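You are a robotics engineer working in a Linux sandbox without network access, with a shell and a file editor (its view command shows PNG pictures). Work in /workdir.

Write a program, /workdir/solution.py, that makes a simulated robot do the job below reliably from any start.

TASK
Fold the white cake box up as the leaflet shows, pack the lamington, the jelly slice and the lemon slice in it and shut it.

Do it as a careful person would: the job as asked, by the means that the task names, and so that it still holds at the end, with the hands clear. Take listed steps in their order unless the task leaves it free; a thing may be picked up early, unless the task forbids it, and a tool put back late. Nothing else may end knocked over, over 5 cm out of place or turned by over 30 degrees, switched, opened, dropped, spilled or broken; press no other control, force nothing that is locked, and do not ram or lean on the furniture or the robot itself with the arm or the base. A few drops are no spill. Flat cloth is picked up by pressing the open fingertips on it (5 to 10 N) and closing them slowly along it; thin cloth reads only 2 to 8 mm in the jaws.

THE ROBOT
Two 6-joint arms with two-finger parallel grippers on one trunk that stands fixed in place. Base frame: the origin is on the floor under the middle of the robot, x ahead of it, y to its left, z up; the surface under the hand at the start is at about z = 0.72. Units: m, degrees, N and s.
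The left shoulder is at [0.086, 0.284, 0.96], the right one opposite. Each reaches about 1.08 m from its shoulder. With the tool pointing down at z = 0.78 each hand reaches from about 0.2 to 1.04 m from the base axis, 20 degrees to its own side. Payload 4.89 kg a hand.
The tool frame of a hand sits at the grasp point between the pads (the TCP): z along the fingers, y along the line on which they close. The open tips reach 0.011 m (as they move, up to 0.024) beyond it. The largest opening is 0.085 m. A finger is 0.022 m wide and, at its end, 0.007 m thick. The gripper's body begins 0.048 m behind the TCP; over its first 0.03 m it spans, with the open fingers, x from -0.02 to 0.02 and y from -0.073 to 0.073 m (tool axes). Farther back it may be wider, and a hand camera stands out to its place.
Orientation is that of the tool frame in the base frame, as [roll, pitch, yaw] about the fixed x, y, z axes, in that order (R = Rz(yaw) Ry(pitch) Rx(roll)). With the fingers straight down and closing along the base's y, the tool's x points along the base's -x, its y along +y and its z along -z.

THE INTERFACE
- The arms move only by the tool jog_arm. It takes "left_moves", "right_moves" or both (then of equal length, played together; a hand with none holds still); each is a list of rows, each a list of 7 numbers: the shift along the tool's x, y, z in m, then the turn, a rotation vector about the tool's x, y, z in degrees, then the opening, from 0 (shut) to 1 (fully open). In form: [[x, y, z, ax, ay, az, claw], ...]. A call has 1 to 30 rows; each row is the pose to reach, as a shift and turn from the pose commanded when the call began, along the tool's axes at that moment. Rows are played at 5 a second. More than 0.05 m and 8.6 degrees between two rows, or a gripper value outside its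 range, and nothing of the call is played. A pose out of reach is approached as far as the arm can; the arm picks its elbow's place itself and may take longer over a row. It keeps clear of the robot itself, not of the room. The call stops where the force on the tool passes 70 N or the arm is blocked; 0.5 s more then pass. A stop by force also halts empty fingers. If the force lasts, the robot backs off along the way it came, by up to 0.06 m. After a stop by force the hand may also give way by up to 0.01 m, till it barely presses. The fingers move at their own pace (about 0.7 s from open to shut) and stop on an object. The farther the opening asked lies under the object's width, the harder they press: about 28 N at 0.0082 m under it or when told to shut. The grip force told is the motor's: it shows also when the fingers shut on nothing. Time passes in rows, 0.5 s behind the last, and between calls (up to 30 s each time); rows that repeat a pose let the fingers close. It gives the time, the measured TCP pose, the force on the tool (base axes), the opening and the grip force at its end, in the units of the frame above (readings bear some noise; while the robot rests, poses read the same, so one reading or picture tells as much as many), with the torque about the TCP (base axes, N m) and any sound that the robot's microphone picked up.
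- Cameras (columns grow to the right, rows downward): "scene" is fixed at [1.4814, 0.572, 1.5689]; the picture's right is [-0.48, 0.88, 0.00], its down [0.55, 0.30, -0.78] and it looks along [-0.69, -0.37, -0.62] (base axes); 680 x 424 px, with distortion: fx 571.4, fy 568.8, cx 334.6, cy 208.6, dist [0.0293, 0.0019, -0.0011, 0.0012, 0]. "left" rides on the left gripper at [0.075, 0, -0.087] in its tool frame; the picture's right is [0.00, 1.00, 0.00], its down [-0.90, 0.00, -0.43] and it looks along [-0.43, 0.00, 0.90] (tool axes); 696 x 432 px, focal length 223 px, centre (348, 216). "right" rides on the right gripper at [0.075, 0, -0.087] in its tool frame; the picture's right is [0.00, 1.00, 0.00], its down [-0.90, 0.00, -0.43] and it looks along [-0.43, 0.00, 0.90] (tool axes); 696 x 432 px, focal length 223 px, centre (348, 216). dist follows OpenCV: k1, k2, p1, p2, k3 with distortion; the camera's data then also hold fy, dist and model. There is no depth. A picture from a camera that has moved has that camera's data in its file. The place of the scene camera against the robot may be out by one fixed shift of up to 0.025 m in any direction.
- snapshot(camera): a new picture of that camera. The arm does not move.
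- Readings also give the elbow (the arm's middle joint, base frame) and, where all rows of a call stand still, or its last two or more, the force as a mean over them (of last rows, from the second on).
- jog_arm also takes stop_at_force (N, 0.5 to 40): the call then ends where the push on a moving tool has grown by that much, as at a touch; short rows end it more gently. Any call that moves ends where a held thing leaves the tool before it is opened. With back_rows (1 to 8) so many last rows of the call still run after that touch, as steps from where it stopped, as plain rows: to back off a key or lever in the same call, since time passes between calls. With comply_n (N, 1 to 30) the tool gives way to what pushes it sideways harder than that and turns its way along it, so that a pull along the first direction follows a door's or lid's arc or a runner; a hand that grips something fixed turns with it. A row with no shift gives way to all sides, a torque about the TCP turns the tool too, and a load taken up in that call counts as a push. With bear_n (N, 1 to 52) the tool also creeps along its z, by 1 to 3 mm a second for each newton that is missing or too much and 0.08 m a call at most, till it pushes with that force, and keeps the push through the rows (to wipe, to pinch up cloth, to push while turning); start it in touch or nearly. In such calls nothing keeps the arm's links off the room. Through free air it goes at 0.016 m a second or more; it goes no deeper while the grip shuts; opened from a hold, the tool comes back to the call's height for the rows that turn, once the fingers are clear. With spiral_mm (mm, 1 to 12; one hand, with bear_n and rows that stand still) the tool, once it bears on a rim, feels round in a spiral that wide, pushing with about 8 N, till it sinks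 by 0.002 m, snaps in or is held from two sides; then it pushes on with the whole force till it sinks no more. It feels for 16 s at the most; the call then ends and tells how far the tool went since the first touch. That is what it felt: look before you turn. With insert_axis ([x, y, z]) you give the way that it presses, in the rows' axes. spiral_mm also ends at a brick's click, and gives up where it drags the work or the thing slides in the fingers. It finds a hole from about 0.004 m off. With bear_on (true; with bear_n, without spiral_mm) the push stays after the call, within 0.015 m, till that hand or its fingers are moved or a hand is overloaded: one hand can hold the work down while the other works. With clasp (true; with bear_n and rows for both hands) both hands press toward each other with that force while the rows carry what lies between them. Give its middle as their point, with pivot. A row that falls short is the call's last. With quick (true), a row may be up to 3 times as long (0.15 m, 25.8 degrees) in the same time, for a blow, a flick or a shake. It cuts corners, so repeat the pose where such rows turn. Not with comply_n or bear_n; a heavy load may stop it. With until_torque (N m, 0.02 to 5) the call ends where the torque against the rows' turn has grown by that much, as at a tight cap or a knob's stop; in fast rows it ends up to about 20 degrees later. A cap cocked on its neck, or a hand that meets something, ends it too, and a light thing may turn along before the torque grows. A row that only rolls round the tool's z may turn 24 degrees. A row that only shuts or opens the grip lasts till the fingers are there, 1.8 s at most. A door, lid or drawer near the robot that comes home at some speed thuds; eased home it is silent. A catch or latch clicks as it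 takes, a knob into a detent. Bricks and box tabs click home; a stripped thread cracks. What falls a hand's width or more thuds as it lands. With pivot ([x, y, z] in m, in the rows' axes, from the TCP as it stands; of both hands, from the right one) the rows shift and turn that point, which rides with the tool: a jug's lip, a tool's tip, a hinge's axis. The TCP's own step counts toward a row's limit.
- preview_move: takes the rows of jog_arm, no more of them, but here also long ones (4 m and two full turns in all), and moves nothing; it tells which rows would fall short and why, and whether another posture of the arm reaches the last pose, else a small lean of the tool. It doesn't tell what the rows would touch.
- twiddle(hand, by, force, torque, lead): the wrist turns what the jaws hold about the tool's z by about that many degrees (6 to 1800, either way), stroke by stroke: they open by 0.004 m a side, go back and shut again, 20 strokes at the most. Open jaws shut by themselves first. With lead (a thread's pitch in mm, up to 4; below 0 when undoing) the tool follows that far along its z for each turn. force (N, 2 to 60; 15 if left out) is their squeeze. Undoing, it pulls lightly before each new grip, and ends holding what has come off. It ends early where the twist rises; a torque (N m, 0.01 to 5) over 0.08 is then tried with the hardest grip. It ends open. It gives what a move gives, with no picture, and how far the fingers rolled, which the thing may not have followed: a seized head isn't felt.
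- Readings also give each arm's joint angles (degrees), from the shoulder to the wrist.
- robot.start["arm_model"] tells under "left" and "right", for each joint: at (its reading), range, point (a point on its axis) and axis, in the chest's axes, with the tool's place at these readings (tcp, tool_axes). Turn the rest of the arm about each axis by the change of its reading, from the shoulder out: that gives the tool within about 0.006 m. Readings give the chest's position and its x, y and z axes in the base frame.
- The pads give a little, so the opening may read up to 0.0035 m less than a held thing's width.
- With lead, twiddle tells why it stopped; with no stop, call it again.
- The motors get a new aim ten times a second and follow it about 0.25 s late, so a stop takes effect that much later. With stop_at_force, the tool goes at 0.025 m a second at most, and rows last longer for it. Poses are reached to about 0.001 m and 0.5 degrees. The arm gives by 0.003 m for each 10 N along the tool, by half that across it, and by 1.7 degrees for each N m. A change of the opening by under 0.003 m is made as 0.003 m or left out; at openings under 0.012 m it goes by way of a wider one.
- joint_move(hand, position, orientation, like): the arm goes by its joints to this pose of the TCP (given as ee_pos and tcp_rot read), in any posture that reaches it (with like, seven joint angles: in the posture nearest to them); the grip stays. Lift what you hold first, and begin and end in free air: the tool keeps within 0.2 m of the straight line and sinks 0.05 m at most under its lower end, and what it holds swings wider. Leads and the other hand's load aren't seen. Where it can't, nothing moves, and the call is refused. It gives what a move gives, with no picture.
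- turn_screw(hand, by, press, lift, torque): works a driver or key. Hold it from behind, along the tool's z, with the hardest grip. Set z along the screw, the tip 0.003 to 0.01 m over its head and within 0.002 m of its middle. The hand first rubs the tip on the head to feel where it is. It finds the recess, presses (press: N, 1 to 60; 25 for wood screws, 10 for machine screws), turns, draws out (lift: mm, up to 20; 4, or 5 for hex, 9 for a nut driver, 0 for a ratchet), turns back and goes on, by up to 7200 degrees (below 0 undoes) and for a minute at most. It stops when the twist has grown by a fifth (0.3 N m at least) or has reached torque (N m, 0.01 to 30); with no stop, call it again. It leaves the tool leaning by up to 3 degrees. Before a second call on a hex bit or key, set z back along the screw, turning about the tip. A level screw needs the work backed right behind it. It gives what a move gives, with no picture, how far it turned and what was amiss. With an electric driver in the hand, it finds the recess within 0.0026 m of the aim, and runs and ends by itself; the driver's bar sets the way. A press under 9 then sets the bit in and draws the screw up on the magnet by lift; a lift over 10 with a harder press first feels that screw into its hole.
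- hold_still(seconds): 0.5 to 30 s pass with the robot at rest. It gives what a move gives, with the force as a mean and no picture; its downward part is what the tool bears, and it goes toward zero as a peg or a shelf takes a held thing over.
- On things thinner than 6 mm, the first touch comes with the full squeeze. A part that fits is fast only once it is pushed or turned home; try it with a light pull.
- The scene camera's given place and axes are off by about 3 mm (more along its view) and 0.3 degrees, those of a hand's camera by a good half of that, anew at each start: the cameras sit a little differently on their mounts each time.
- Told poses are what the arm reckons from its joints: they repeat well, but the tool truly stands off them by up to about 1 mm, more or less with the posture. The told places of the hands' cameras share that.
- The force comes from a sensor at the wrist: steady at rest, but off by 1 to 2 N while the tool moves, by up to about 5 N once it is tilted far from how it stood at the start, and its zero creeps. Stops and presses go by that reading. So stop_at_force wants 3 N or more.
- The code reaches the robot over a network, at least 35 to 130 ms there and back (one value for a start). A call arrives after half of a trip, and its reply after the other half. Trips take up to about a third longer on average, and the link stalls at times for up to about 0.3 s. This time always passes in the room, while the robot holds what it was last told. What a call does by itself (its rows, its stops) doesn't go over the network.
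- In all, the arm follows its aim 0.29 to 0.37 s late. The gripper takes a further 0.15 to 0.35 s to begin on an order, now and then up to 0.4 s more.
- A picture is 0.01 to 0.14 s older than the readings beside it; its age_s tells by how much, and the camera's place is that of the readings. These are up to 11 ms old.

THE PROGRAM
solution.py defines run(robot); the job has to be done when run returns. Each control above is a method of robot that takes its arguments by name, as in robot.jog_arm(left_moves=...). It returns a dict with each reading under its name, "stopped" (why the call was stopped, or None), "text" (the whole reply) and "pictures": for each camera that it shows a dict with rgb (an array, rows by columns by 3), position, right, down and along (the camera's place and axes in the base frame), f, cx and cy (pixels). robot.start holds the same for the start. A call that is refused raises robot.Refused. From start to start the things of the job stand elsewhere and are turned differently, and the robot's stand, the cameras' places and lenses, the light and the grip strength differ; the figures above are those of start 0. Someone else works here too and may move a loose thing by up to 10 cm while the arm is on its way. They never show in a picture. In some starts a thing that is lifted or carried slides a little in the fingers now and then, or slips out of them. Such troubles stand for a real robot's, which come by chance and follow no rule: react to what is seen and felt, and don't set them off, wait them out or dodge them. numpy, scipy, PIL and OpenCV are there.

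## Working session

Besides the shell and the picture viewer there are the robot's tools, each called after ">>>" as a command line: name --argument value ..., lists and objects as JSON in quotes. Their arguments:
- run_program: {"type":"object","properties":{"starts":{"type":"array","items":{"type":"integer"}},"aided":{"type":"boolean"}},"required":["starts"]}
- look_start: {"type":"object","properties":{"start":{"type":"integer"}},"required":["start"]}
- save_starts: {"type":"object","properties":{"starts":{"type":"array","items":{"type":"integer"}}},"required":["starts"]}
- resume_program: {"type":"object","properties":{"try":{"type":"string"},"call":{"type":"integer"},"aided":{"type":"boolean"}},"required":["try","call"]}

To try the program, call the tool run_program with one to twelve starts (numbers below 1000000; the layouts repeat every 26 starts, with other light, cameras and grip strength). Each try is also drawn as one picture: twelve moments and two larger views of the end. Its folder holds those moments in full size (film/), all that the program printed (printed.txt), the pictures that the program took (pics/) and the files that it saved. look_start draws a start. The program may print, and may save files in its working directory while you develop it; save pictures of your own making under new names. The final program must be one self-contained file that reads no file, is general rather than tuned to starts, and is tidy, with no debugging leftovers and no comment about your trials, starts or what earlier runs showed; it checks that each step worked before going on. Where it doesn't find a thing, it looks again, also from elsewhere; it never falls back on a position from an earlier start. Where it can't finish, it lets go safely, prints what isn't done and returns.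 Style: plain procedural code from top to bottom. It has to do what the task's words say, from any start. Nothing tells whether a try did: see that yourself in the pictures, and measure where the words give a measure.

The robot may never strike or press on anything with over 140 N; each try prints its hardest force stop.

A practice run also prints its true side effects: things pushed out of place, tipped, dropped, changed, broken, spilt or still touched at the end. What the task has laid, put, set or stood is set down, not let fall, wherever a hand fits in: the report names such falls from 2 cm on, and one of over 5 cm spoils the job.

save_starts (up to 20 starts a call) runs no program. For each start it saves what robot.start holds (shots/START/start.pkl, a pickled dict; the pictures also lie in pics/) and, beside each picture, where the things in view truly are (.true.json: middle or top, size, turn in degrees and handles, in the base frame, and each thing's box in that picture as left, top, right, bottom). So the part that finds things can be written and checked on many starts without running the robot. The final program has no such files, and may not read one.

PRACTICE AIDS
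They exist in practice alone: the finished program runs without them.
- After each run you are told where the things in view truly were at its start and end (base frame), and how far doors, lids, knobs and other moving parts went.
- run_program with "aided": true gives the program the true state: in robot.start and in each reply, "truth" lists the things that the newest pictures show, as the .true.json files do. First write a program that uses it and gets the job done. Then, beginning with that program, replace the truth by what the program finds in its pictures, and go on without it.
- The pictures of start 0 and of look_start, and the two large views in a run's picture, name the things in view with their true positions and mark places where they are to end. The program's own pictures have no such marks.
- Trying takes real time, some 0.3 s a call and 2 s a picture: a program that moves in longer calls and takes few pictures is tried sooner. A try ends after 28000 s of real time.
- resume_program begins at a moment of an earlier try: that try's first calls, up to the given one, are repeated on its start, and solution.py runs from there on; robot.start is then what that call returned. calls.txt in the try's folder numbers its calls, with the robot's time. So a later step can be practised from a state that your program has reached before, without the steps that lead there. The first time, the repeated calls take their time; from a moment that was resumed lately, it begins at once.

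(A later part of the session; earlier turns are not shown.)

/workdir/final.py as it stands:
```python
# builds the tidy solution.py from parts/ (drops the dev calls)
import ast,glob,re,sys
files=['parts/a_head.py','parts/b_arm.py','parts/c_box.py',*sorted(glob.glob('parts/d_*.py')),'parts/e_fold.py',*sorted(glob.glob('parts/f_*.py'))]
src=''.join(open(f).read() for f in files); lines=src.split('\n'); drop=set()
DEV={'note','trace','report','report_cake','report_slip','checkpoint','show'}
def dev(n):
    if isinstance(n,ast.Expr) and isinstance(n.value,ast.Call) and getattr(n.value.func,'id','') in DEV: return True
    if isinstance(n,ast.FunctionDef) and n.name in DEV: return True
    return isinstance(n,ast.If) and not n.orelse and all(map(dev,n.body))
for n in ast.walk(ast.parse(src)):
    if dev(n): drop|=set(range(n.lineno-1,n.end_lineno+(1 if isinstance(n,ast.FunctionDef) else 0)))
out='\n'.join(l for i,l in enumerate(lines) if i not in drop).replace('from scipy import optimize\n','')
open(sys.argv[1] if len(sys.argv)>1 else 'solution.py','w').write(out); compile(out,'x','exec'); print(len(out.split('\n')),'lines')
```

>>> run_program --starts '[133,107,131,126]' --aided true

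```text
start 133: the program ran to its end; ended at 972 s after 432 calls; force stops 0; side effects: none; picture: runs/057_start133/film.png
truly, at the start (base frame, m): white cake box middle [0.667, 0.008, 0.721], turned 47.0 degrees; lamington middle [1.04, -0.093, 0.743], turned 11.0 degrees; white cake box inside top [0.666, 0.009, 0.723], turned 47.0 degrees; jelly slice middle [1.031, -0.019, 0.742], turned 4.0 degrees; lemon slice middle [1.023, 0.056, 0.742], turned 9.0 degrees; cake box leaflet middle [0.616, -0.332, 0.853], turned 179.0 degrees; white cake box right lid wing middle [0.57, 0.232, 0.721], turned to 0.0 degrees (shut 90.0, open 0.0); white cake box lid middle [0.505, 0.159, 0.721], turned to 0.0 degrees (shut 90.0, open 0.0); white cake box right back ear middle [0.658, 0.163, 0.721], turned to 0.0 degrees (shut 90.0, open 0.0); white cake box back wall middle [0.584, 0.085, 0.721], turned to -0.0 degrees (shut 90.0, open 0.0); white cake box lid flap middle [0.43, 0.229, 0.721], turned to 0.0 degrees (shut 90.0, open 0.0); white cake box left lid wing middle [0.436, 0.09, 0.721], turned to 0.0 degrees (shut 90.0, open 0.0); white cake box left back ear middle [0.511, 0.006, 0.721], turned to 0.0 degrees (shut 90.0, open 0.0); white cake box left front ear middle [0.675, -0.148, 0.721], turned to -0.0 degrees (shut 90.0, open 0.0); white cake box right side middle [0.741, 0.087, 0.721], turned to -0.0 degrees (shut 90.0, open 0.0); white cake box left side middle [0.593, -0.071, 0.721], turned to -0.0 degrees (shut 90.0, open 0.0)
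truly, at the end (base frame, m): white cake box middle [0.549, 0.001, 0.721], turned -107.0 degrees; lamington middle [0.531, 0.035, 0.736], turned -15.0 degrees; white cake box inside top [0.551, 0.0, 0.723], turned -107.0 degrees; jelly slice middle [0.516, -0.032, 0.735], turned -106.0 degrees; lemon slice middle [0.572, -0.04, 0.735], turned -107.0 degrees; cake box leaflet middle [0.616, -0.332, 0.853], turned 179.0 degrees; white cake box right lid wing middle [0.531, -0.074, 0.753], turned to 89.5 degrees (shut 90.0, open 0.0); white cake box right side middle [0.526, -0.077, 0.748], turned to 89.5 degrees (shut 90.0, open 0.0); white cake box left side middle [0.572, 0.079, 0.748], turned to 89.5 degrees (shut 90.0, open 0.0); white cake box left lid wing middle [0.574, 0.073, 0.753], turned to 93.0 degrees (shut 90.0, open 0.0); white cake box right back ear middle [0.614, -0.073, 0.748], turned to 89.5 degrees (shut 90.0, open 0.0); white cake box wall top middle [0.469, 0.025, 0.774], turned to 91.9 degrees (shut 90.0, open 0.0); white cake box front wall middle [0.466, 0.026, 0.748], turned to 89.5 degrees (shut 90.0, open 0.0); white cake box inner wall middle [0.472, 0.024, 0.748], turned to 88.0 degrees (shut 90.0, open 0.0); white cake box lid middle [0.556, -0.001, 0.773], turned to 93.1 degrees (shut 90.0, open 0.0); white cake box left back ear middle [0.644, 0.027, 0.748], turned to 89.5 degrees (shut 90.0, open 0.0)
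truly, parts that move: white cake box right lid wing turns from 90 (shut) to 0 (open) degrees: 0 at the start, 0 to 156.2 on the way, 89.5 at the end; white cake box lid turns from 90 (shut) to 0 (open) degrees: 0 at the start, -0.8 to 93.2 on the way, 93.1 at the end; white cake box right back ear turns from 90 (shut) to 0 (open) degrees: 0 at the start, -22.9 to 159.3 on the way, 89.5 at the end; white cake box back wall turns from 90 (shut) to 0 (open) degrees: -0 at the start, -0.1 to 87.7 on the way, 87.7 at the end; white cake box lid flap turns from 90 (shut) to 0 (open) degrees: 0 at the start, 0 to 119.7 on the way, 85.9 at the end; white cake box left lid wing turns from 90 (shut) to 0 (open) degrees: 0 at the start, 0 to 160.2 on the way, 93 at the end; white cake box left back ear turns from 90 (shut) to 0 (open) degrees: 0 at the start, -26.8 to 156.8 on the way, 89.5 at the end; white cake box left front ear turns from 90 (shut) to 0 (open) degrees: -0 at the start, -26.9 to 151.4 on the way, 89.6 at the end
The box is folded, packed and shut.

start 107: the program ran to its end; ended at 996 s after 429 calls; force stops 0; side effects: none; picture: runs/057_start107/film.png
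truly, at the start (base frame, m): white cake box middle [0.667, 0.008, 0.721], turned 47.0 degrees; lamington middle [1.04, -0.093, 0.743], turned 11.0 degrees; white cake box inside top [0.666, 0.009, 0.723], turned 47.0 degrees; jelly slice middle [1.031, -0.019, 0.742], turned 4.0 degrees; lemon slice middle [1.023, 0.056, 0.742], turned 9.0 degrees; cake box leaflet middle [0.616, -0.332, 0.853], turned 179.0 degrees; white cake box left front ear middle [0.675, -0.148, 0.721], turned to -0.0 degrees (shut 90.0, open 0.0); white cake box right lid wing middle [0.57, 0.232, 0.721], turned to 0.0 degrees (shut 90.0, open 0.0); white cake box right back ear middle [0.658, 0.163, 0.721], turned to 0.0 degrees (shut 90.0, open 0.0); white cake box inner wall middle [0.793, -0.11, 0.721], turned to -0.0 degrees (shut 90.0, open 0.0); white cake box wall top middle [0.771, -0.09, 0.721], turned to -0.0 degrees (shut 90.0, open 0.0); white cake box front wall middle [0.749, -0.07, 0.721], turned to -0.0 degrees (shut 90.0, open 0.0); white cake box lid middle [0.505, 0.159, 0.721], turned to 0.0 degrees (shut 90.0, open 0.0); white cake box left side middle [0.593, -0.071, 0.721], turned to -0.0 degrees (shut 90.0, open 0.0); white cake box right side middle [0.741, 0.087, 0.721], turned to -0.0 degrees (shut 90.0, open 0.0); white cake box back wall middle [0.584, 0.085, 0.721], turned to -0.0 degrees (shut 90.0, open 0.0)
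truly, at the end (base frame, m): white cake box middle [0.549, 0.001, 0.721], turned -31.0 degrees; lamington middle [0.515, -0.004, 0.736], turned 60.0 degrees; white cake box inside top [0.55, 0.003, 0.723], turned -31.0 degrees; jelly slice middle [0.57, -0.037, 0.735], turned -31.0 degrees; lemon slice middle [0.597, 0.011, 0.735], turned -31.0 degrees; cake box leaflet middle [0.616, -0.332, 0.853], turned 179.0 degrees; white cake box wall top middle [0.506, -0.07, 0.774], turned to 94.6 degrees (shut 90.0, open 0.0); white cake box left back ear middle [0.548, 0.1, 0.748], turned to 89.5 degrees (shut 90.0, open 0.0); white cake box front wall middle [0.504, -0.073, 0.748], turned to 89.5 degrees (shut 90.0, open 0.0); white cake box inner wall middle [0.508, -0.067, 0.748], turned to 84.8 degrees (shut 90.0, open 0.0); white cake box lid flap middle [0.51, -0.063, 0.751], turned to 86.6 degrees (shut 90.0, open 0.0); white cake box back wall middle [0.595, 0.076, 0.748], turned to 87.7 degrees (shut 90.0, open 0.0); white cake box left lid wing middle [0.486, 0.044, 0.753], turned to 92.0 degrees (shut 90.0, open 0.0); white cake box left side middle [0.479, 0.043, 0.748], turned to 89.8 degrees (shut 90.0, open 0.0); white cake box left front ear middle [0.461, -0.043, 0.748], turned to 89.6 degrees (shut 90.0, open 0.0); white cake box lid middle [0.553, 0.007, 0.773], turned to 93.0 degrees (shut 90.0, open 0.0)
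truly, parts that move: white cake box left front ear turns from 90 (shut) to 0 (open) degrees: -0 at the start, -25.6 to 151.6 on the way, 89.6 at the end; white cake box right lid wing turns from 90 (shut) to 0 (open) degrees: 0 at the start, 0 to 157.9 on the way, 91.3 at the end; white cake box right back ear turns from 90 (shut) to 0 (open) degrees: 0 at the start, -22.6 to 156.8 on the way, 89.5 at the end; white cake box inner wall turns from 90 (shut) to 0 (open) degrees: -0 at the start, -0 to 96 on the way, 84.8 at the end; white cake box wall top turns from 90 (shut) to 0 (open) degrees: -0 at the start, -0 to 144.7 on the way, 94.6 at the end; white cake box front wall turns from 90 (shut) to 0 (open) degrees: -0 at the start, -0 to 90.5 on the way, 89.5 at the end; white cake box lid turns from 90 (shut) to 0 (open) degrees: 0 at the start, -0.9 to 93.1 on the way, 93 at the end; white cake box left side turns from 90 (shut) to 0 (open) degrees: -0 at the start, -0 to 145.5 on the way, 89.8 at the end
cakes: the fingers met something at the lemon slice
The box is folded, packed and shut.

start 131: the program ran to its end; ended at 974 s after 435 calls; force stops 0; side effects: none; picture: runs/057_start131/film.png
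truly, at the start (base frame, m): white cake box middle [0.637, 0.049, 0.721], turned 58.0 degrees; lamington middle [1.039, 0.031, 0.743], turned 155.0 degrees; white cake box inside top [0.635, 0.05, 0.723], turned 58.0 degrees; jelly slice middle [1.002, -0.034, 0.742], turned 148.0 degrees; lemon slice middle [0.966, -0.1, 0.742], turned 153.0 degrees; cake box leaflet middle [0.653, -0.266, 0.853], turned -173.0 degrees; white cake box left side middle [0.58, -0.042, 0.721], turned to -0.0 degrees (shut 90.0, open 0.0); white cake box left front ear middle [0.675, -0.102, 0.721], turned to -0.0 degrees (shut 90.0, open 0.0); white cake box right back ear middle [0.598, 0.201, 0.721], turned to 0.0 degrees (shut 90.0, open 0.0); white cake box right lid wing middle [0.497, 0.251, 0.721], turned to 0.0 degrees (shut 90.0, open 0.0); white cake box left back ear middle [0.484, 0.017, 0.721], turned to 0.0 degrees (shut 90.0, open 0.0); white cake box right side middle [0.694, 0.141, 0.721], turned to -0.0 degrees (shut 90.0, open 0.0); white cake box back wall middle [0.541, 0.109, 0.721], turned to -0.0 degrees (shut 90.0, open 0.0); white cake box lid middle [0.449, 0.166, 0.721], turned to 0.0 degrees (shut 90.0, open 0.0); white cake box front wall middle [0.733, -0.01, 0.721], turned to -0.0 degrees (shut 90.0, open 0.0); white cake box wall top middle [0.758, -0.026, 0.721], turned to -0.0 degrees (shut 90.0, open 0.0)
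truly, at the end (base frame, m): white cake box middle [0.549, 0.0, 0.721], turned -4.0 degrees; lamington middle [0.524, 0.034, 0.736], turned -3.0 degrees; white cake box inside top [0.549, 0.002, 0.723], turned -4.0 degrees; jelly slice middle [0.518, -0.029, 0.735], turned -93.0 degrees; lemon slice middle [0.575, -0.035, 0.735], turned -95.0 degrees; cake box leaflet middle [0.653, -0.266, 0.853], turned -173.0 degrees; white cake box wall top middle [0.543, -0.083, 0.774], turned to 92.5 degrees (shut 90.0, open 0.0); white cake box left back ear middle [0.503, 0.087, 0.748], turned to 89.5 degrees (shut 90.0, open 0.0); white cake box back wall middle [0.556, 0.087, 0.748], turned to 87.7 degrees (shut 90.0, open 0.0); white cake box front wall middle [0.543, -0.087, 0.748], turned to 89.5 degrees (shut 90.0, open 0.0); white cake box inner wall middle [0.543, -0.08, 0.748], turned to 88.0 degrees (shut 90.0, open 0.0); white cake box left front ear middle [0.491, -0.079, 0.748], turned to 89.6 degrees (shut 90.0, open 0.0); white cake box lid flap middle [0.543, -0.076, 0.749], turned to 84.8 degrees (shut 90.0, open 0.0); white cake box right back ear middle [0.608, 0.079, 0.748], turned to 89.5 degrees (shut 90.0, open 0.0); white cake box lid middle [0.55, 0.007, 0.773], turned to 93.7 degrees (shut 90.0, open 0.0); white cake box left lid wing middle [0.474, 0.01, 0.752], turned to 93.1 degrees (shut 90.0, open 0.0)
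truly, parts that move: white cake box left side turns from 90 (shut) to 0 (open) degrees: -0 at the start, -0 to 146.7 on the way, 89.5 at the end; white cake box left front ear turns from 90 (shut) to 0 (open) degrees: -0 at the start, -27.9 to 152.4 on the way, 89.6 at the end; white cake box right back ear turns from 90 (shut) to 0 (open) degrees: 0 at the start, -24.8 to 157.9 on the way, 89.5 at the end; white cake box right lid wing turns from 90 (shut) to 0 (open) degrees: 0 at the start, 0 to 159.6 on the way, 92.9 at the end; white cake box left back ear turns from 90 (shut) to 0 (open) degrees: 0 at the start, -27.9 to 158.5 on the way, 89.5 at the end; white cake box right side turns from 90 (shut) to 0 (open) degrees: -0 at the start, -0 to 145.2 on the way, 89.5 at the end; white cake box back wall turns from 90 (shut) to 0 (open) degrees: -0 at the start, -0.2 to 87.7 on the way, 87.7 at the end; white cake box lid turns from 90 (shut) to 0 (open) degrees: 0 at the start, -0.7 to 93.7 on the way, 93.7 at the end
The box is folded, packed and shut.

start 126: the program ran to its end; ended at 926 s after 429 calls; force stops 0; side effects: none; picture: runs/057_start126/film.png
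truly, at the start (base frame, m): white cake box middle [0.609, -0.041, 0.721], turned 79.0 degrees; lamington middle [0.981, -0.174, 0.743], turned 169.0 degrees; white cake box inside top [0.608, -0.041, 0.723], turned 79.0 degrees; jelly slice middle [0.962, -0.246, 0.742], turned 162.0 degrees; lemon slice middle [0.943, -0.319, 0.742], turned 167.0 degrees; cake box leaflet middle [0.603, -0.359, 0.853], turned 178.0 degrees; white cake box right side middle [0.631, 0.065, 0.721], turned to -0.0 degrees (shut 90.0, open 0.0); white cake box right front ear middle [0.741, 0.043, 0.721], turned to -0.0 degrees (shut 90.0, open 0.0); white cake box left back ear middle [0.478, -0.125, 0.721], turned to 0.0 degrees (shut 90.0, open 0.0); white cake box right back ear middle [0.52, 0.087, 0.721], turned to 0.0 degrees (shut 90.0, open 0.0); white cake box left side middle [0.588, -0.147, 0.721], turned to -0.0 degrees (shut 90.0, open 0.0); white cake box left lid wing middle [0.37, -0.093, 0.721], turned to 0.0 degrees (shut 90.0, open 0.0); white cake box front wall middle [0.72, -0.063, 0.721], turned to -0.0 degrees (shut 90.0, open 0.0); white cake box wall top middle [0.75, -0.069, 0.721], turned to -0.0 degrees (shut 90.0, open 0.0); white cake box back wall middle [0.498, -0.019, 0.721], turned to -0.0 degrees (shut 90.0, open 0.0); white cake box inner wall middle [0.779, -0.075, 0.721], turned to -0.0 degrees (shut 90.0, open 0.0)
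truly, at the end (base frame, m): white cake box middle [0.62, -0.037, 0.721], turned 78.0 degrees; lamington middle [0.653, -0.017, 0.736], turned -102.0 degrees; white cake box inside top [0.618, -0.036, 0.723], turned 78.0 degrees; jelly slice middle [0.59, -0.001, 0.735], turned -12.0 degrees; lemon slice middle [0.577, -0.06, 0.735], turned 169.0 degrees; cake box leaflet middle [0.605, -0.354, 0.853], turned 180.0 degrees; white cake box left side middle [0.604, -0.117, 0.748], turned to 89.5 degrees (shut 90.0, open 0.0); white cake box left lid wing middle [0.601, -0.111, 0.752], turned to 92.4 degrees (shut 90.0, open 0.0); white cake box left back ear middle [0.528, -0.072, 0.748], turned to 89.5 degrees (shut 90.0, open 0.0); white cake box lid middle [0.613, -0.035, 0.773], turned to 93.2 degrees (shut 90.0, open 0.0); white cake box wall top middle [0.702, -0.054, 0.775], turned to 87.6 degrees (shut 90.0, open 0.0); white cake box right lid wing middle [0.631, 0.038, 0.752], turned to 92.6 degrees (shut 90.0, open 0.0); white cake box right side middle [0.636, 0.043, 0.748], turned to 89.5 degrees (shut 90.0, open 0.0); white cake box back wall middle [0.534, -0.019, 0.748], turned to 88.1 degrees (shut 90.0, open 0.0); white cake box inner wall middle [0.698, -0.053, 0.749], turned to 92.0 degrees (shut 90.0, open 0.0); white cake box front wall middle [0.705, -0.054, 0.748], turned to 89.5 degrees (shut 90.0, open 0.0)
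truly, parts that move: white cake box right side turns from 90 (shut) to 0 (open) degrees: -0 at the start, -0 to 145.7 on the way, 89.5 at the end; white cake box right front ear turns from 90 (shut) to 0 (open) degrees: -0 at the start, -26.2 to 149.7 on the way, 89.6 at the end; white cake box left back ear turns from 90 (shut) to 0 (open) degrees: 0 at the start, -26.4 to 160.2 on the way, 89.5 at the end; white cake box right back ear turns from 90 (shut) to 0 (open) degrees: 0 at the start, -26.2 to 157.1 on the way, 89.5 at the end; white cake box left side turns from 90 (shut) to 0 (open) degrees: -0 at the start, -0 to 145.8 on the way, 89.5 at the end; white cake box left lid wing turns from 90 (shut) to 0 (open) degrees: 0 at the start, 0 to 159.6 on the way, 92.4 at the end; white cake box front wall turns from 90 (shut) to 0 (open) degrees: -0 at the start, -0 to 90.4 on the way, 89.5 at the end; white cake box wall top turns from 90 (shut) to 0 (open) degrees: -0 at the start, -0 to 147.1 on the way, 87.6 at the end
The box is folded, packed and shut.
```

```bash
cd /workdir && for s in 133 107 131 126; do echo == $s; awk '/CHECKPOINT cakes/{f=1} /CHECKPOINT lid/{f=0} f' runs/057_start$s/log.txt | grep -v "grip \|CHECKPOINT" | cut -c1-200; done
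```

```text
== 133
692 lamington -8 right slot [  26.  -31. -720.] lean 42 skew -10
700   see#63 lamington [1038.5  -93.5   11.5] base 10 score 1.00 err [ 1.5  0.5 -0.5] z [0.73, 0.756] tilt 0
730   see#65 lr   0.85/280 err(1.3,-1.1,-0.4) 
730   slip#67 -3.0 score 2.02 true -1.3 tilt 2
   >> ['stopped in row 5 (right hand): the held thing left the tool; the commanded pose is now the measured one']
743   set down None [-0.6 -0.4  2.8] 0.0
747   see#68 lamington [512.6  13.7  30.5] base 3.0 score 0.85 err [ 1.4  1.3 -0.5] z [0.723, 0.749] tilt 0
747 jelly slice -8 right slot [  29.   34. -720.] lean 48 skew 0
754   see#69 jelly slice [1028.5  -19.     3.5] base 10 score 1.00 err [2.5 0.  0.5] z [0.73, 0.755] tilt 0
789   see#71 lr   0.92/275 err(0.7,-1.4,-0.3) 
789   slip#73 3.0 score 0.92 true -2.8 tilt 0
801   set down None [-3.6 -3.3  0.6] 0.0
805   see#74 jelly slice [543.1 -46.8 -60.5] base 3.0 score 1.00 err [-0.1 -0.2 -0.5] z [0.723, 0.748] tilt 0
805 lemon slice -8 left slot [ -33.   34. -720.] lean 30 skew -40
812   see#75 lemon slice [1022.5   54.5    8.5] base 10 score 1.00 err [0.5 1.5 0.5] z [0.73, 0.753] tilt 0
870   see#77 lr   0.82/353 err(0.7,1.4,0.6) 
870   slip#79 0.0 score 2.43 true -0.6 tilt 7
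   >> ['stopped in row 15 (left hand): the held thing left the tool; the commanded pose is now the measured one']
884   set down stopped in row 5 (left hand): the force on the tool changed by as much as was asked; the commanded pose now lies on the row's line, as far along as the tool got [-0.5  0.8 -1.3] 4.6
888   see#80 lemon slice [589.3 -14.4 -61.5] base 3.0 score 1.00 err [-0.3  1.4 -0.5] z [0.723, 0.746] tilt 0
== 107
696 lamington -6 right slot [  26.  -31. -720.] lean 42 skew -20
704   see#63 lamington [1039.   -94.    10.5] base 10 score 1.00 err [1.  1.  0.5] z [0.73, 0.756] tilt 0
738   see#65 lr   0.95/291 err(0.1,-0.0,0.3) 
738   slip#67 0.0 score 2.00 true -0.4 tilt 0
749   set down None [-0.2  0.1  4.7] 0.0
753   see#68 lamington [510.9  15.3  29.5] base 3.0 score 0.85 err [2.1 1.7 0.5] z [0.723, 0.749] tilt 0
753 jelly slice -6 right slot [  29.   34. -720.] lean 48 skew 0
760   see#69 jelly slice [1028.5  -19.5    2.5] base 10 score 1.00 err [2.5 0.5 1.5] z [0.73, 0.755] tilt 0
794   see#71 lr   0.99/280 err(0.5,-1.0,-0.0) 
794   slip#73 0.0 score 0.92 true -3.1 tilt 0
806   set down None [0.4 0.5 3.3] 0.0
811   see#74 jelly slice [536.4 -42.5 -60.5] base 3.0 score 1.00 err [ 0.6 -0.5 -0.5] z [0.723, 0.748] tilt 0
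811 lemon slice -6 left slot [ -33.   34. -720.] lean -30 skew -40
819   see#75 lemon slice [1022.    55.5    8.5] base 10 score 1.00 err [1.  0.5 0.5] z [0.73, 0.753] tilt 0
!! cakes: the fingers met something at the lemon slice
837   see#76 l   0.98/195 err(0.7,-1.6,0.1) 
837 lemon slice -6 left slot [ -33.   34. -720.] lean -30 skew -40
846   see#77 lemon slice [1021.    17.5    3.5] base 10 score 1.00 err [-0.   0.5  1.5] z [0.73, 0.753] tilt 0
862   see#80 board [1030.   -19.5    6.5] base 0 score 1.00
862   see#80 lemon slice [1021.    18.5    4.5] base 10 score 1.00 err [-0.  -0.5  0.5] z [0.73, 0.753] tilt 0
862 lemon slice 4 right slot [ -33.   34. -720.] lean 48 skew 10
869   see#81 lemon slice [1018.5   17.5    4.5] base 10 score 1.00 err [2.5 0.5 0.5] z [0.73, 0.753] tilt 0
898   see#83 lr   1.00/267 err(0.5,-1.1,-0.1) 
898   slip#85 -2.0 score 1.34 true -3.7 tilt 0
912   set down None [ 0.6 -0.1 -0.2] 0.0
916   see#86 lemon slice [584.7 -15.4 -61.5] base 3.0 score 0.88 err [0.3 0.4 0.5] z [0.723, 0.746] tilt 0
== 131
702 lamington 13 left slot [ -33.  -28. -720.] lean 42 skew 0
709   see#65 lamington [1038.5   31.   -24.5] base 10 score 1.00 err [ 0.5  0.  -0.5] z [0.73, 0.756] tilt 0
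744   see#67 lr   0.94/193 err(1.0,-0.2,-0.2) 
744   slip#69 3.0 score 1.49 true 2.3 tilt 0
752   set down None [-0.9  0.6  1.5] 0.0
756   see#70 lamington [515.1  25.9  12.5] base 3.0 score 0.99 err [ 0.9  0.1 -0.5] z [0.723, 0.749] tilt 0
756 jelly slice 17 left slot [  32.  -31. -720.] lean -42 skew 0
771   see#71 jelly slice [1002.5  -34.5  -32.5] base 10 score 1.00 err [-0.5  0.5  0.5] z [0.73, 0.755] tilt 0
809   see#73 lr   0.96/160 err(0.8,-0.1,-0.2) 
809   slip#75 -1.0 score 1.35 true -0.6 tilt 0
816   set down None [-0.7  1.7  4.2] 0.0
820   see#76 jelly slice [513.6 -38.5  80.5] base 3.0 score 0.21 err [ 9.4 -0.5 21.5] z [0.723, 0.748] tilt 0
820 travel dip 7.5 3
829   see#78 jelly slice [522.6 -39.5 -78.5] base 3.0 score 1.00 err [0.4 0.5 0.5] z [0.723, 0.748] tilt 0
829 lemon slice 19 left slot [  32.   31. -720.] lean 42 skew 0
835   see#79 lemon slice [ 966.  -100.5  -28.5] base 10 score 1.00 err [0.  0.5 1.5] z [0.73, 0.753] tilt 0
880   see#81 lr   0.92/229 err(0.3,0.2,0.1) 
880   slip#83 0.0 score 1.54 true -0.3 tilt 0
888   set down stopped in row 5 (left hand): the force on the tool changed by as much as was asked; the commanded pose now lies on the row's line, as far along as the tool got [-1.3  0.9  1.6] 3.7
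892   see#84 lemon slice [583.5 -31.8 -78.5] base 3.0 score 0.75 err [ 0.5 -0.2 -1.5] z [0.723, 0.746] tilt 0
== 126
653 lamington -1 right slot [  29.   28. -720.] lean -18 skew 0
662   see#62 lamington [ 980.5 -174.5  -10.5] base 10 score 1.00 err [ 0.5  0.5 -0.5] z [0.73, 0.756] tilt 0
   >> ['stopped in row 3 (right hand): the held thing left the tool; the commanded pose is now the measured one']
710   see#64 lr   0.90/263 err(0.8,1.3,0.2) 
710   slip#66 1.0 score 1.94 true 0.7 tilt 0
716   set down None [-0.6 -1.8  1.4] 0.0
721   see#67 lamington [650.8 -20.4  77.5] base 3.0 score 0.75 err [-0.8 -0.6  0.5] z [0.723, 0.749] tilt 0
721 jelly slice -1 right slot [ -36.   31. -720.] lean -30 skew -40
734   see#68 jelly slice [ 961.5 -246.   -17.5] base 10 score 1.00 err [ 0.5  0.  -0.5] z [0.73, 0.755] tilt 0
   >> ['stopped in row 3 (right hand): the held thing left the tool; the commanded pose is now the measured one']
   >> ['stopped in row 3 (right hand): the held thing left the tool; the commanded pose is now the measured one']
795   see#70 lr   0.96/258 err(0.4,1.6,0.2) 
795   slip#72 -16.0 score 2.09 true -16.7 tilt 1
803   set down None [-0.7  0.5 -0.6] 0.0
807   see#73 jelly slice [588.9  -2.3 -11.5] base 3.0 score 0.71 err [ 0.1  1.3 -0.5] z [0.723, 0.748] tilt 0
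807 lemon slice -1 right slot [ -36.  -31. -720.] lean 6 skew -30
816   see#74 lemon slice [ 943.5 -318.5  -12.5] base 10 score 1.00 err [-0.5 -0.5 -0.5] z [0.73, 0.753] tilt 0
   >> ['stopped in row 4 (right hand): the held thing left the tool; the commanded pose is now the measured one']
858   see#76 lr   0.88/293 err(0.6,1.4,-0.0) 
858   slip#78 0.0 score 2.30 true -0.1 tilt 0
865   set down None [-0.3 -1.5  2.7] 0.0
869   see#79 lemon slice [576.5 -61.2 -10.5] base 3.0 score 1.00 err [ 0.5  0.2 -0.5] z [0.723, 0.746] tilt 0
```

```bash
cd /workdir && python3 final.py && python3 tmp/lint.py solution.py | grep -v shadows; cp solution.py tmp/final_v4.py; wc solution.py; awk 'length>140' solution.py | wc -l; grep -n "note(\|report\|trace(\|checkpoint" solution.py
```

```text
2107 lines
unused top {'_', 'run'}
unused in roll_job {'name'}
unused in shutting_job {'name'}
S only stored set() only loaded set()
unused fields set()
  2106  13645 102026 solution.py
0
```

>>> run_program --starts '[135,136,137,139,140,141,142,143,144,145,146,159]'

```text
start 135: the program ran to its end; ended at 903 s after 417 calls; force stops 0; side effects: none; picture: runs/058_start135/film.png
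truly, at the start (base frame, m): white cake box middle [0.617, 0.148, 0.721], turned 105.0 degrees; lamington middle [0.927, 0.099, 0.743], turned 177.0 degrees; white cake box inside top [0.616, 0.148, 0.723], turned 105.0 degrees; jelly slice middle [0.917, 0.025, 0.742], turned 170.0 degrees; lemon slice middle [0.908, -0.05, 0.742], turned 175.0 degrees; cake box leaflet middle [0.696, -0.281, 0.853], turned -179.0 degrees; white cake box right side middle [0.59, 0.253, 0.721], turned to -0.0 degrees (shut 90.0, open 0.0); white cake box right front ear middle [0.699, 0.281, 0.721], turned to -0.0 degrees (shut 90.0, open 0.0); white cake box left back ear middle [0.536, 0.015, 0.721], turned to 0.0 degrees (shut 90.0, open 0.0); white cake box left lid wing middle [0.425, -0.003, 0.721], turned to 0.0 degrees (shut 90.0, open 0.0); white cake box front wall middle [0.727, 0.177, 0.721], turned to -0.0 degrees (shut 90.0, open 0.0); white cake box left side middle [0.645, 0.044, 0.721], turned to -0.0 degrees (shut 90.0, open 0.0); white cake box right back ear middle [0.481, 0.224, 0.721], turned to 0.0 degrees (shut 90.0, open 0.0); white cake box wall top middle [0.756, 0.185, 0.721], turned to -0.0 degrees (shut 90.0, open 0.0); white cake box inner wall middle [0.784, 0.192, 0.721], turned to -0.0 degrees (shut 90.0, open 0.0); white cake box back wall middle [0.508, 0.12, 0.721], turned to -0.0 degrees (shut 90.0, open 0.0)
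truly, at the end (base frame, m): white cake box middle [0.625, 0.148, 0.721], turned 105.0 degrees; white cake box inside top [0.624, 0.148, 0.723], turned 105.0 degrees; cake box leaflet middle [0.696, -0.281, 0.853], turned -179.0 degrees; white cake box right lid wing middle [0.602, 0.22, 0.752], turned to 93.5 degrees (shut 90.0, open 0.0); white cake box right side middle [0.604, 0.227, 0.748], turned to 89.6 degrees (shut 90.0, open 0.0); white cake box lid middle [0.619, 0.147, 0.772], turned to 93.5 degrees (shut 90.0, open 0.0); white cake box back wall middle [0.541, 0.125, 0.748], turned to 87.9 degrees (shut 90.0, open 0.0); white cake box wall top middle [0.706, 0.17, 0.775], turned to 88.1 degrees (shut 90.0, open 0.0); white cake box lid flap middle [0.698, 0.168, 0.749], turned to 85.8 degrees (shut 90.0, open 0.0); white cake box inner wall middle [0.703, 0.169, 0.749], turned to 91.6 degrees (shut 90.0, open 0.0); white cake box front wall middle [0.709, 0.171, 0.748], turned to 89.5 degrees (shut 90.0, open 0.0); white cake box left back ear middle [0.559, 0.076, 0.748], turned to 89.5 degrees (shut 90.0, open 0.0); white cake box left lid wing middle [0.642, 0.074, 0.752], turned to 92.1 degrees (shut 90.0, open 0.0); white cake box left side middle [0.647, 0.069, 0.748], turned to 89.5 degrees (shut 90.0, open 0.0)
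truly, parts that move: white cake box right side turns from 90 (shut) to 0 (open) degrees: -0 at the start, -0 to 145.9 on the way, 89.6 at the end; white cake box right front ear turns from 90 (shut) to 0 (open) degrees: -0 at the start, -26.7 to 152.7 on the way, 89.6 at the end; white cake box left back ear turns from 90 (shut) to 0 (open) degrees: 0 at the start, -24.7 to 158.8 on the way, 89.5 at the end; white cake box left lid wing turns from 90 (shut) to 0 (open) degrees: 0 at the start, 0 to 158.7 on the way, 92.1 at the end; white cake box front wall turns from 90 (shut) to 0 (open) degrees: -0 at the start, -0 to 90.5 on the way, 89.5 at the end; white cake box left side turns from 90 (shut) to 0 (open) degrees: -0 at the start, -0 to 145.2 on the way, 89.5 at the end; white cake box right back ear turns from 90 (shut) to 0 (open) degrees: 0 at the start, -26.7 to 159.1 on the way, 89.5 at the end; white cake box wall top turns from 90 (shut) to 0 (open) degrees: -0 at the start, -0 to 147.8 on the way, 88.1 at the end
The box is folded, packed and shut.

start 136: the program ran to its end; ended at 979 s after 449 calls; force stops 0; side effects: none; picture: runs/058_start136/film.png
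truly, at the start (base frame, m): white cake box middle [0.679, -0.128, 0.721], turned 93.0 degrees; lamington middle [0.859, 0.168, 0.743], turned -162.0 degrees; white cake box inside top [0.677, -0.128, 0.723], turned 93.0 degrees; jelly slice middle [0.878, 0.095, 0.742], turned -169.0 degrees; lemon slice middle [0.896, 0.023, 0.742], turned -164.0 degrees; white cake box left lid wing middle [0.46, -0.238, 0.721], turned to 0.0 degrees (shut 90.0, open 0.0); white cake box left back ear middle [0.573, -0.242, 0.721], turned to 0.0 degrees (shut 90.0, open 0.0); white cake box lid middle [0.458, -0.14, 0.721], turned to 0.0 degrees (shut 90.0, open 0.0); small serving board middle [0.878, 0.095, 0.725], turned -166.0 degrees; white cake box back wall middle [0.566, -0.134, 0.721], turned to -0.0 degrees (shut 90.0, open 0.0); cake box leaflet middle [0.724, -0.395, 0.853], turned 179.0 degrees; white cake box left side middle [0.685, -0.236, 0.721], turned to -0.0 degrees (shut 90.0, open 0.0); white cake box lid flap middle [0.355, -0.146, 0.721], turned to 0.0 degrees (shut 90.0, open 0.0); white cake box right lid wing middle [0.449, -0.043, 0.721], turned to 0.0 degrees (shut 90.0, open 0.0); white cake box right back ear middle [0.561, -0.026, 0.721], turned to 0.0 degrees (shut 90.0, open 0.0); white cake box right front ear middle [0.785, -0.014, 0.721], turned to -0.0 degrees (shut 90.0, open 0.0)
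truly, at the end (base frame, m): white cake box middle [0.552, -0.002, 0.721], turned 18.0 degrees; lamington middle [0.589, -0.021, 0.736], turned -162.0 degrees; white cake box inside top [0.551, -0.001, 0.723], turned 18.0 degrees; jelly slice middle [0.57, 0.042, 0.735], turned 108.0 degrees; lemon slice middle [0.511, 0.023, 0.735], turned 108.0 degrees; cake box leaflet middle [0.724, -0.395, 0.853], turned 179.0 degrees; white cake box wall top middle [0.578, -0.082, 0.774], turned to 92.5 degrees (shut 90.0, open 0.0); white cake box right back ear middle [0.576, 0.093, 0.748], turned to 89.5 degrees (shut 90.0, open 0.0); white cake box back wall middle [0.525, 0.081, 0.748], turned to 88.1 degrees (shut 90.0, open 0.0); white cake box front wall middle [0.579, -0.085, 0.748], turned to 89.5 degrees (shut 90.0, open 0.0); white cake box inner wall middle [0.577, -0.079, 0.748], turned to 87.9 degrees (shut 90.0, open 0.0); white cake box lid flap middle [0.575, -0.075, 0.748], turned to 84.9 degrees (shut 90.0, open 0.0); white cake box left back ear middle [0.476, 0.061, 0.748], turned to 89.8 degrees (shut 90.0, open 0.0); white cake box right front ear middle [0.627, -0.066, 0.748], turned to 89.6 degrees (shut 90.0, open 0.0); white cake box lid middle [0.55, 0.004, 0.772], turned to 93.6 degrees (shut 90.0, open 0.0); white cake box left side middle [0.474, -0.027, 0.748], turned to 89.6 degrees (shut 90.0, open 0.0)
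truly, parts that move: white cake box left lid wing turns from 90 (shut) to 0 (open) degrees: 0 at the start, 0 to 158.5 on the way, 91.9 at the end; white cake box left back ear turns from 90 (shut) to 0 (open) degrees: 0 at the start, -27.3 to 159.1 on the way, 89.8 at the end; white cake box lid turns from 90 (shut) to 0 (open) degrees: 0 at the start, -0.5 to 93.6 on the way, 93.6 at the end; white cake box back wall turns from 90 (shut) to 0 (open) degrees: -0 at the start, -0.1 to 88.3 on the way, 88.1 at the end; white cake box left side turns from 90 (shut) to 0 (open) degrees: -0 at the start, -0 to 146.1 on the way, 89.6 at the end; white cake box lid flap turns from 90 (shut) to 0 (open) degrees: 0 at the start, 0 to 119.5 on the way, 84.9 at the end; white cake box right lid wing turns from 90 (shut) to 0 (open) degrees: 0 at the start, 0 to 160.1 on the way, 92.8 at the end; white cake box right back ear turns from 90 (shut) to 0 (open) degrees: 0 at the start, -27.9 to 157.3 on the way, 89.5 at the end
The box is folded, packed and shut.

start 137: the program ran to its end; ended at 1021 s after 459 calls; force stops 0; side effects: none; picture: runs/058_start137/film.png
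truly, at the start (base frame, m): white cake box middle [0.747, 0.223, 0.721], turned 63.0 degrees; lamington middle [0.968, 0.081, 0.743], turned -37.0 degrees; white cake box inside top [0.746, 0.224, 0.723], turned 63.0 degrees; jelly slice middle [1.017, 0.138, 0.742], turned -44.0 degrees; lemon slice middle [1.066, 0.195, 0.742], turned -39.0 degrees; cake box leaflet middle [0.726, -0.176, 0.853], turned -176.0 degrees; white cake box lid middle [0.55, 0.324, 0.721], turned to 0.0 degrees (shut 90.0, open 0.0); white cake box right lid wing middle [0.591, 0.413, 0.721], turned to 0.0 degrees (shut 90.0, open 0.0); white cake box lid flap middle [0.458, 0.371, 0.721], turned to 0.0 degrees (shut 90.0, open 0.0); white cake box back wall middle [0.646, 0.275, 0.721], turned to -0.0 degrees (shut 90.0, open 0.0); white cake box left lid wing middle [0.503, 0.239, 0.721], turned to 0.0 degrees (shut 90.0, open 0.0); white cake box right back ear middle [0.696, 0.371, 0.721], turned to 0.0 degrees (shut 90.0, open 0.0); white cake box left back ear middle [0.598, 0.178, 0.721], turned to 0.0 degrees (shut 90.0, open 0.0); white cake box right side middle [0.796, 0.32, 0.721], turned to -0.0 degrees (shut 90.0, open 0.0); white cake box left front ear middle [0.798, 0.076, 0.721], turned to -0.0 degrees (shut 90.0, open 0.0); white cake box left side middle [0.698, 0.127, 0.721], turned to -0.0 degrees (shut 90.0, open 0.0)
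truly, at the end (base frame, m): white cake box middle [0.52, 0.041, 0.721], turned -74.0 degrees; lamington middle [0.531, 0.012, 0.736], turned 17.0 degrees; white cake box inside top [0.522, 0.041, 0.723], turned -74.0 degrees; jelly slice middle [0.544, 0.084, 0.735], turned 106.0 degrees; lemon slice middle [0.486, 0.065, 0.735], turned -74.0 degrees; cake box leaflet middle [0.726, -0.176, 0.853], turned -176.0 degrees; white cake box left lid wing middle [0.502, 0.115, 0.752], turned to 91.5 degrees (shut 90.0, open 0.0); white cake box left side middle [0.497, 0.119, 0.748], turned to 89.7 degrees (shut 90.0, open 0.0); white cake box left back ear middle [0.585, 0.114, 0.748], turned to 89.5 degrees (shut 90.0, open 0.0); white cake box lid middle [0.526, 0.043, 0.773], turned to 93.1 degrees (shut 90.0, open 0.0); white cake box back wall middle [0.604, 0.065, 0.748], turned to 88.0 degrees (shut 90.0, open 0.0); white cake box left front ear middle [0.425, 0.067, 0.748], turned to 89.6 degrees (shut 90.0, open 0.0); white cake box right side middle [0.543, -0.038, 0.748], turned to 89.5 degrees (shut 90.0, open 0.0); white cake box right lid wing middle [0.545, -0.031, 0.752], turned to 91.9 degrees (shut 90.0, open 0.0); white cake box wall top middle [0.44, 0.017, 0.775], turned to 88.1 degrees (shut 90.0, open 0.0); white cake box lid flap middle [0.448, 0.019, 0.749], turned to 86.3 degrees (shut 90.0, open 0.0)
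truly, parts that move: white cake box lid turns from 90 (shut) to 0 (open) degrees: 0 at the start, -0.7 to 93.1 on the way, 93.1 at the end; white cake box right lid wing turns from 90 (shut) to 0 (open) degrees: 0 at the start, 0 to 159.2 on the way, 91.9 at the end; white cake box lid flap turns from 90 (shut) to 0 (open) degrees: 0 at the start, 0 to 117.1 on the way, 86.3 at the end; white cake box back wall turns from 90 (shut) to 0 (open) degrees: -0 at the start, -0.1 to 88.2 on the way, 88 at the end; white cake box left lid wing turns from 90 (shut) to 0 (open) degrees: 0 at the start, 0 to 158.1 on the way, 91.5 at the end; white cake box right back ear turns from 90 (shut) to 0 (open) degrees: 0 at the start, -21.6 to 157.4 on the way, 89.5 at the end; white cake box left back ear turns from 90 (shut) to 0 (open) degrees: 0 at the start, -26.3 to 158.5 on the way, 89.5 at the end; white cake box right side turns from 90 (shut) to 0 (open) degrees: -0 at the start, -0 to 144.1 on the way, 89.5 at the end
The box is folded, packed and shut.

start 139: the program ran to its end; ended at 959 s after 448 calls; force stops 0; side effects: none; picture: runs/058_start139/film.png
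truly, at the start (base frame, m): white cake box middle [0.807, -0.166, 0.721], turned 155.0 degrees; lamington middle [0.904, 0.185, 0.743], turned 114.0 degrees; white cake box inside top [0.807, -0.168, 0.723], turned 155.0 degrees; jelly slice middle [0.833, 0.16, 0.742], turned 107.0 degrees; lemon slice middle [0.762, 0.135, 0.742], turned 112.0 degrees; white cake box lid middle [0.716, -0.367, 0.721], turned to 0.0 degrees (shut 90.0, open 0.0); white cake box right lid wing middle [0.625, -0.33, 0.721], turned to 0.0 degrees (shut 90.0, open 0.0); white cake box lid flap middle [0.673, -0.461, 0.721], turned to 0.0 degrees (shut 90.0, open 0.0); white cake box back wall middle [0.76, -0.269, 0.721], turned to -0.0 degrees (shut 90.0, open 0.0); white cake box left lid wing middle [0.803, -0.411, 0.721], turned to 0.0 degrees (shut 90.0, open 0.0); white cake box right back ear middle [0.663, -0.224, 0.721], turned to 0.0 degrees (shut 90.0, open 0.0); white cake box left back ear middle [0.859, -0.313, 0.721], turned to 0.0 degrees (shut 90.0, open 0.0); white cake box right side middle [0.709, -0.121, 0.721], turned to -0.0 degrees (shut 90.0, open 0.0); white cake box left side middle [0.906, -0.211, 0.721], turned to -0.0 degrees (shut 90.0, open 0.0); white cake box front wall middle [0.854, -0.063, 0.721], turned to -0.0 degrees (shut 90.0, open 0.0); white cake box right front ear middle [0.756, -0.019, 0.721], turned to -0.0 degrees (shut 90.0, open 0.0)
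truly, at the end (base frame, m): white cake box middle [0.615, -0.16, 0.721], turned -157.0 degrees; white cake box right lid wing middle [0.546, -0.193, 0.754], turned to 92.4 degrees (shut 90.0, open 0.0); white cake box right side middle [0.539, -0.192, 0.748], turned to 89.4 degrees (shut 90.0, open 0.0); white cake box lid middle [0.617, -0.166, 0.774], turned to 92.3 degrees (shut 90.0, open 0.0); white cake box back wall middle [0.649, -0.24, 0.748], turned to 87.8 degrees (shut 90.0, open 0.0); white cake box wall top middle [0.581, -0.083, 0.775], turned to 86.6 degrees (shut 90.0, open 0.0); white cake box lid flap middle [0.584, -0.09, 0.752], turned to 86.2 degrees (shut 90.0, open 0.0); white cake box inner wall middle [0.583, -0.086, 0.749], turned to 93.9 degrees (shut 90.0, open 0.0); white cake box left lid wing middle [0.686, -0.133, 0.754], turned to 91.8 degrees (shut 90.0, open 0.0); white cake box front wall middle [0.58, -0.08, 0.748], turned to 89.5 degrees (shut 90.0, open 0.0); white cake box left side middle [0.69, -0.127, 0.748], turned to 89.3 degrees (shut 90.0, open 0.0)
truly, parts that move: white cake box lid turns from 90 (shut) to 0 (open) degrees: 0 at the start, -0.4 to 92.3 on the way, 92.3 at the end; white cake box right lid wing turns from 90 (shut) to 0 (open) degrees: 0 at the start, 0 to 159 on the way, 92.4 at the end; white cake box lid flap turns from 90 (shut) to 0 (open) degrees: 0 at the start, 0 to 118.7 on the way, 86.2 at the end; white cake box back wall turns from 90 (shut) to 0 (open) degrees: -0 at the start, -0.1 to 90.5 on the way, 87.8 at the end; white cake box left lid wing turns from 90 (shut) to 0 (open) degrees: 0 at the start, 0 to 158.5 on the way, 91.8 at the end; white cake box right back ear turns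 from 90 (shut) to 0 (open) degrees: 0 at the start, -25.1 to 159.4 on the way, 89.5 at the end; white cake box left back ear turns from 90 (shut) to 0 (open) degrees: 0 at the start, -23.5 to 158.7 on the way, 89.5 at the end; white cake box right side turns from 90 (shut) to 0 (open) degrees: -0 at the start, -0 to 145.3 on the way, 89.4 at the end
The box is folded, packed and shut.

start 140: the program ran to its end; ended at 1063 s after 490 calls; force stops 0; side effects: none; picture: runs/058_start140/film.png
truly, at the start (base frame, m): white cake box middle [0.744, -0.01, 0.721], turned 17.0 degrees; lamington middle [0.975, 0.007, 0.743], turned -180.0 degrees; white cake box inside top [0.744, -0.009, 0.723], turned 17.0 degrees; jelly slice middle [0.97, -0.068, 0.742], turned 173.0 degrees; lemon slice middle [0.965, -0.142, 0.742], turned 178.0 degrees; cake box leaflet middle [0.65, -0.347, 0.853], turned 180.0 degrees; white cake box left lid wing middle [0.584, 0.175, 0.721], turned to 0.0 degrees (shut 90.0, open 0.0); white cake box lid middle [0.678, 0.201, 0.721], turned to 0.0 degrees (shut 90.0, open 0.0); white cake box left back ear middle [0.608, 0.065, 0.721], turned to 0.0 degrees (shut 90.0, open 0.0); white cake box back wall middle [0.711, 0.098, 0.721], turned to -0.0 degrees (shut 90.0, open 0.0); white cake box lid flap middle [0.647, 0.299, 0.721], turned to 0.0 degrees (shut 90.0, open 0.0); white cake box right lid wing middle [0.77, 0.233, 0.721], turned to 0.0 degrees (shut 90.0, open 0.0); white cake box right back ear middle [0.814, 0.129, 0.721], turned to 0.0 degrees (shut 90.0, open 0.0); white cake box left side middle [0.641, -0.043, 0.721], turned to -0.0 degrees (shut 90.0, open 0.0); white cake box left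 front ear middle [0.675, -0.15, 0.721], turned to -0.0 degrees (shut 90.0, open 0.0); white cake box inner wall middle [0.796, -0.175, 0.721], turned to -0.0 degrees (shut 90.0, open 0.0)
truly, at the end (base frame, m): white cake box middle [0.557, 0.003, 0.721], turned 18.0 degrees; lamington middle [0.576, 0.042, 0.736], turned -73.0 degrees; white cake box inside top [0.557, 0.005, 0.723], turned 18.0 degrees; jelly slice middle [0.515, 0.024, 0.735], turned 18.0 degrees; lemon slice middle [0.533, -0.034, 0.735], turned -162.0 degrees; cake box leaflet middle [0.65, -0.347, 0.853], turned 180.0 degrees; white cake box wall top middle [0.583, -0.076, 0.774], turned to 93.3 degrees (shut 90.0, open 0.0); white cake box right back ear middle [0.581, 0.099, 0.748], turned to 89.5 degrees (shut 90.0, open 0.0); white cake box back wall middle [0.53, 0.086, 0.748], turned to 87.7 degrees (shut 90.0, open 0.0); white cake box front wall middle [0.584, -0.08, 0.748], turned to 89.5 degrees (shut 90.0, open 0.0); white cake box inner wall middle [0.582, -0.073, 0.748], turned to 87.2 degrees (shut 90.0, open 0.0); white cake box lid flap middle [0.581, -0.069, 0.749], turned to 84.8 degrees (shut 90.0, open 0.0); white cake box left back ear middle [0.481, 0.066, 0.748], turned to 89.5 degrees (shut 90.0, open 0.0); white cake box right front ear middle [0.633, -0.06, 0.748], turned to 89.6 degrees (shut 90.0, open 0.0); white cake box lid middle [0.555, 0.01, 0.773], turned to 93.6 degrees (shut 90.0, open 0.0); white cake box left side middle [0.479, -0.022, 0.748], turned to 89.6 degrees (shut 90.0, open 0.0)
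truly, parts that move: white cake box left lid wing turns from 90 (shut) to 0 (open) degrees: 0 at the start, 0 to 159.8 on the way, 92.8 at the end; white cake box lid turns from 90 (shut) to 0 (open) degrees: 0 at the start, -0.8 to 93.7 on the way, 93.6 at the end; white cake box left back ear turns from 90 (shut) to 0 (open) degrees: 0 at the start, -25.6 to 160.1 on the way, 89.5 at the end; white cake box back wall turns from 90 (shut) to 0 (open) degrees: -0 at the start, -0.1 to 87.7 on the way, 87.7 at the end; white cake box lid flap turns from 90 (shut) to 0 (open) degrees: 0 at the start, 0 to 116.2 on the way, 84.8 at the end; white cake box right lid wing turns from 90 (shut) to 0 (open) degrees: 0 at the start, 0 to 158.8 on the way, 92.1 at the end; white cake box right back ear turns from 90 (shut) to 0 (open) degrees: 0 at the start, -21.3 to 160.2 on the way, 89.5 at the end; white cake box left side turns from 90 (shut) to 0 (open) degrees: -0 at the start, -0 to 145.5 on the way, 89.6 at the end
cakes: the lemon slice was not between the fingers
The box is folded, packed and shut.

start 141: the program ran to its end; ended at 962 s after 435 calls; force stops 0; side effects: none; picture: runs/058_start141/film.png
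truly, at the start (base frame, m): white cake box middle [0.766, -0.252, 0.721], turned -166.0 degrees; lamington middle [0.838, 0.185, 0.743], turned 57.0 degrees; white cake box inside top [0.766, -0.254, 0.723], turned -166.0 degrees; jelly slice middle [0.778, 0.23, 0.742], turned 50.0 degrees; lemon slice middle [0.719, 0.276, 0.742], turned 55.0 degrees; white cake box right side middle [0.661, -0.278, 0.721], turned to -0.0 degrees (shut 90.0, open 0.0); white cake box right front ear middle [0.634, -0.168, 0.721], turned to -0.0 degrees (shut 90.0, open 0.0); white cake box right back ear middle [0.687, -0.387, 0.721], turned to 0.0 degrees (shut 90.0, open 0.0); small serving board middle [0.778, 0.23, 0.725], turned 53.0 degrees; white cake box front wall middle [0.739, -0.142, 0.721], turned to -0.0 degrees (shut 90.0, open 0.0); white cake box back wall middle [0.792, -0.362, 0.721], turned to -0.0 degrees (shut 90.0, open 0.0); white cake box wall top middle [0.732, -0.113, 0.721], turned to -0.0 degrees (shut 90.0, open 0.0); white cake box inner wall middle [0.725, -0.085, 0.721], turned to -0.0 degrees (shut 90.0, open 0.0); white cake box right lid wing middle [0.724, -0.494, 0.721], turned to 0.0 degrees (shut 90.0, open 0.0); white cake box left side middle [0.871, -0.227, 0.721], turned to -0.0 degrees (shut 90.0, open 0.0); white cake box lid middle [0.818, -0.467, 0.721], turned to 0.0 degrees (shut 90.0, open 0.0)
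truly, at the end (base frame, m): white cake box middle [0.557, 0.002, 0.721], turned -163.0 degrees; white cake box inside top [0.557, 0.001, 0.723], turned -163.0 degrees; white cake box wall top middle [0.532, 0.082, 0.774], turned to 91.3 degrees (shut 90.0, open 0.0); white cake box front wall middle [0.531, 0.085, 0.748], turned to 89.5 degrees (shut 90.0, open 0.0); white cake box inner wall middle [0.533, 0.079, 0.748], turned to 89.2 degrees (shut 90.0, open 0.0); white cake box lid flap middle [0.534, 0.075, 0.751], turned to 85.6 degrees (shut 90.0, open 0.0); white cake box back wall middle [0.583, -0.081, 0.748], turned to 87.6 degrees (shut 90.0, open 0.0); white cake box right lid wing middle [0.485, -0.024, 0.753], turned to 91.9 degrees (shut 90.0, open 0.0); small serving board middle [0.778, 0.23, 0.725], turned 53.0 degrees; white cake box lid middle [0.559, -0.005, 0.774], turned to 92.8 degrees (shut 90.0, open 0.0); white cake box right side middle [0.479, -0.022, 0.748], turned to 89.4 degrees (shut 90.0, open 0.0); white cake box left lid wing middle [0.631, 0.021, 0.753], turned to 91.3 degrees (shut 90.0, open 0.0); white cake box left side middle [0.635, 0.027, 0.748], turned to 89.4 degrees (shut 90.0, open 0.0)
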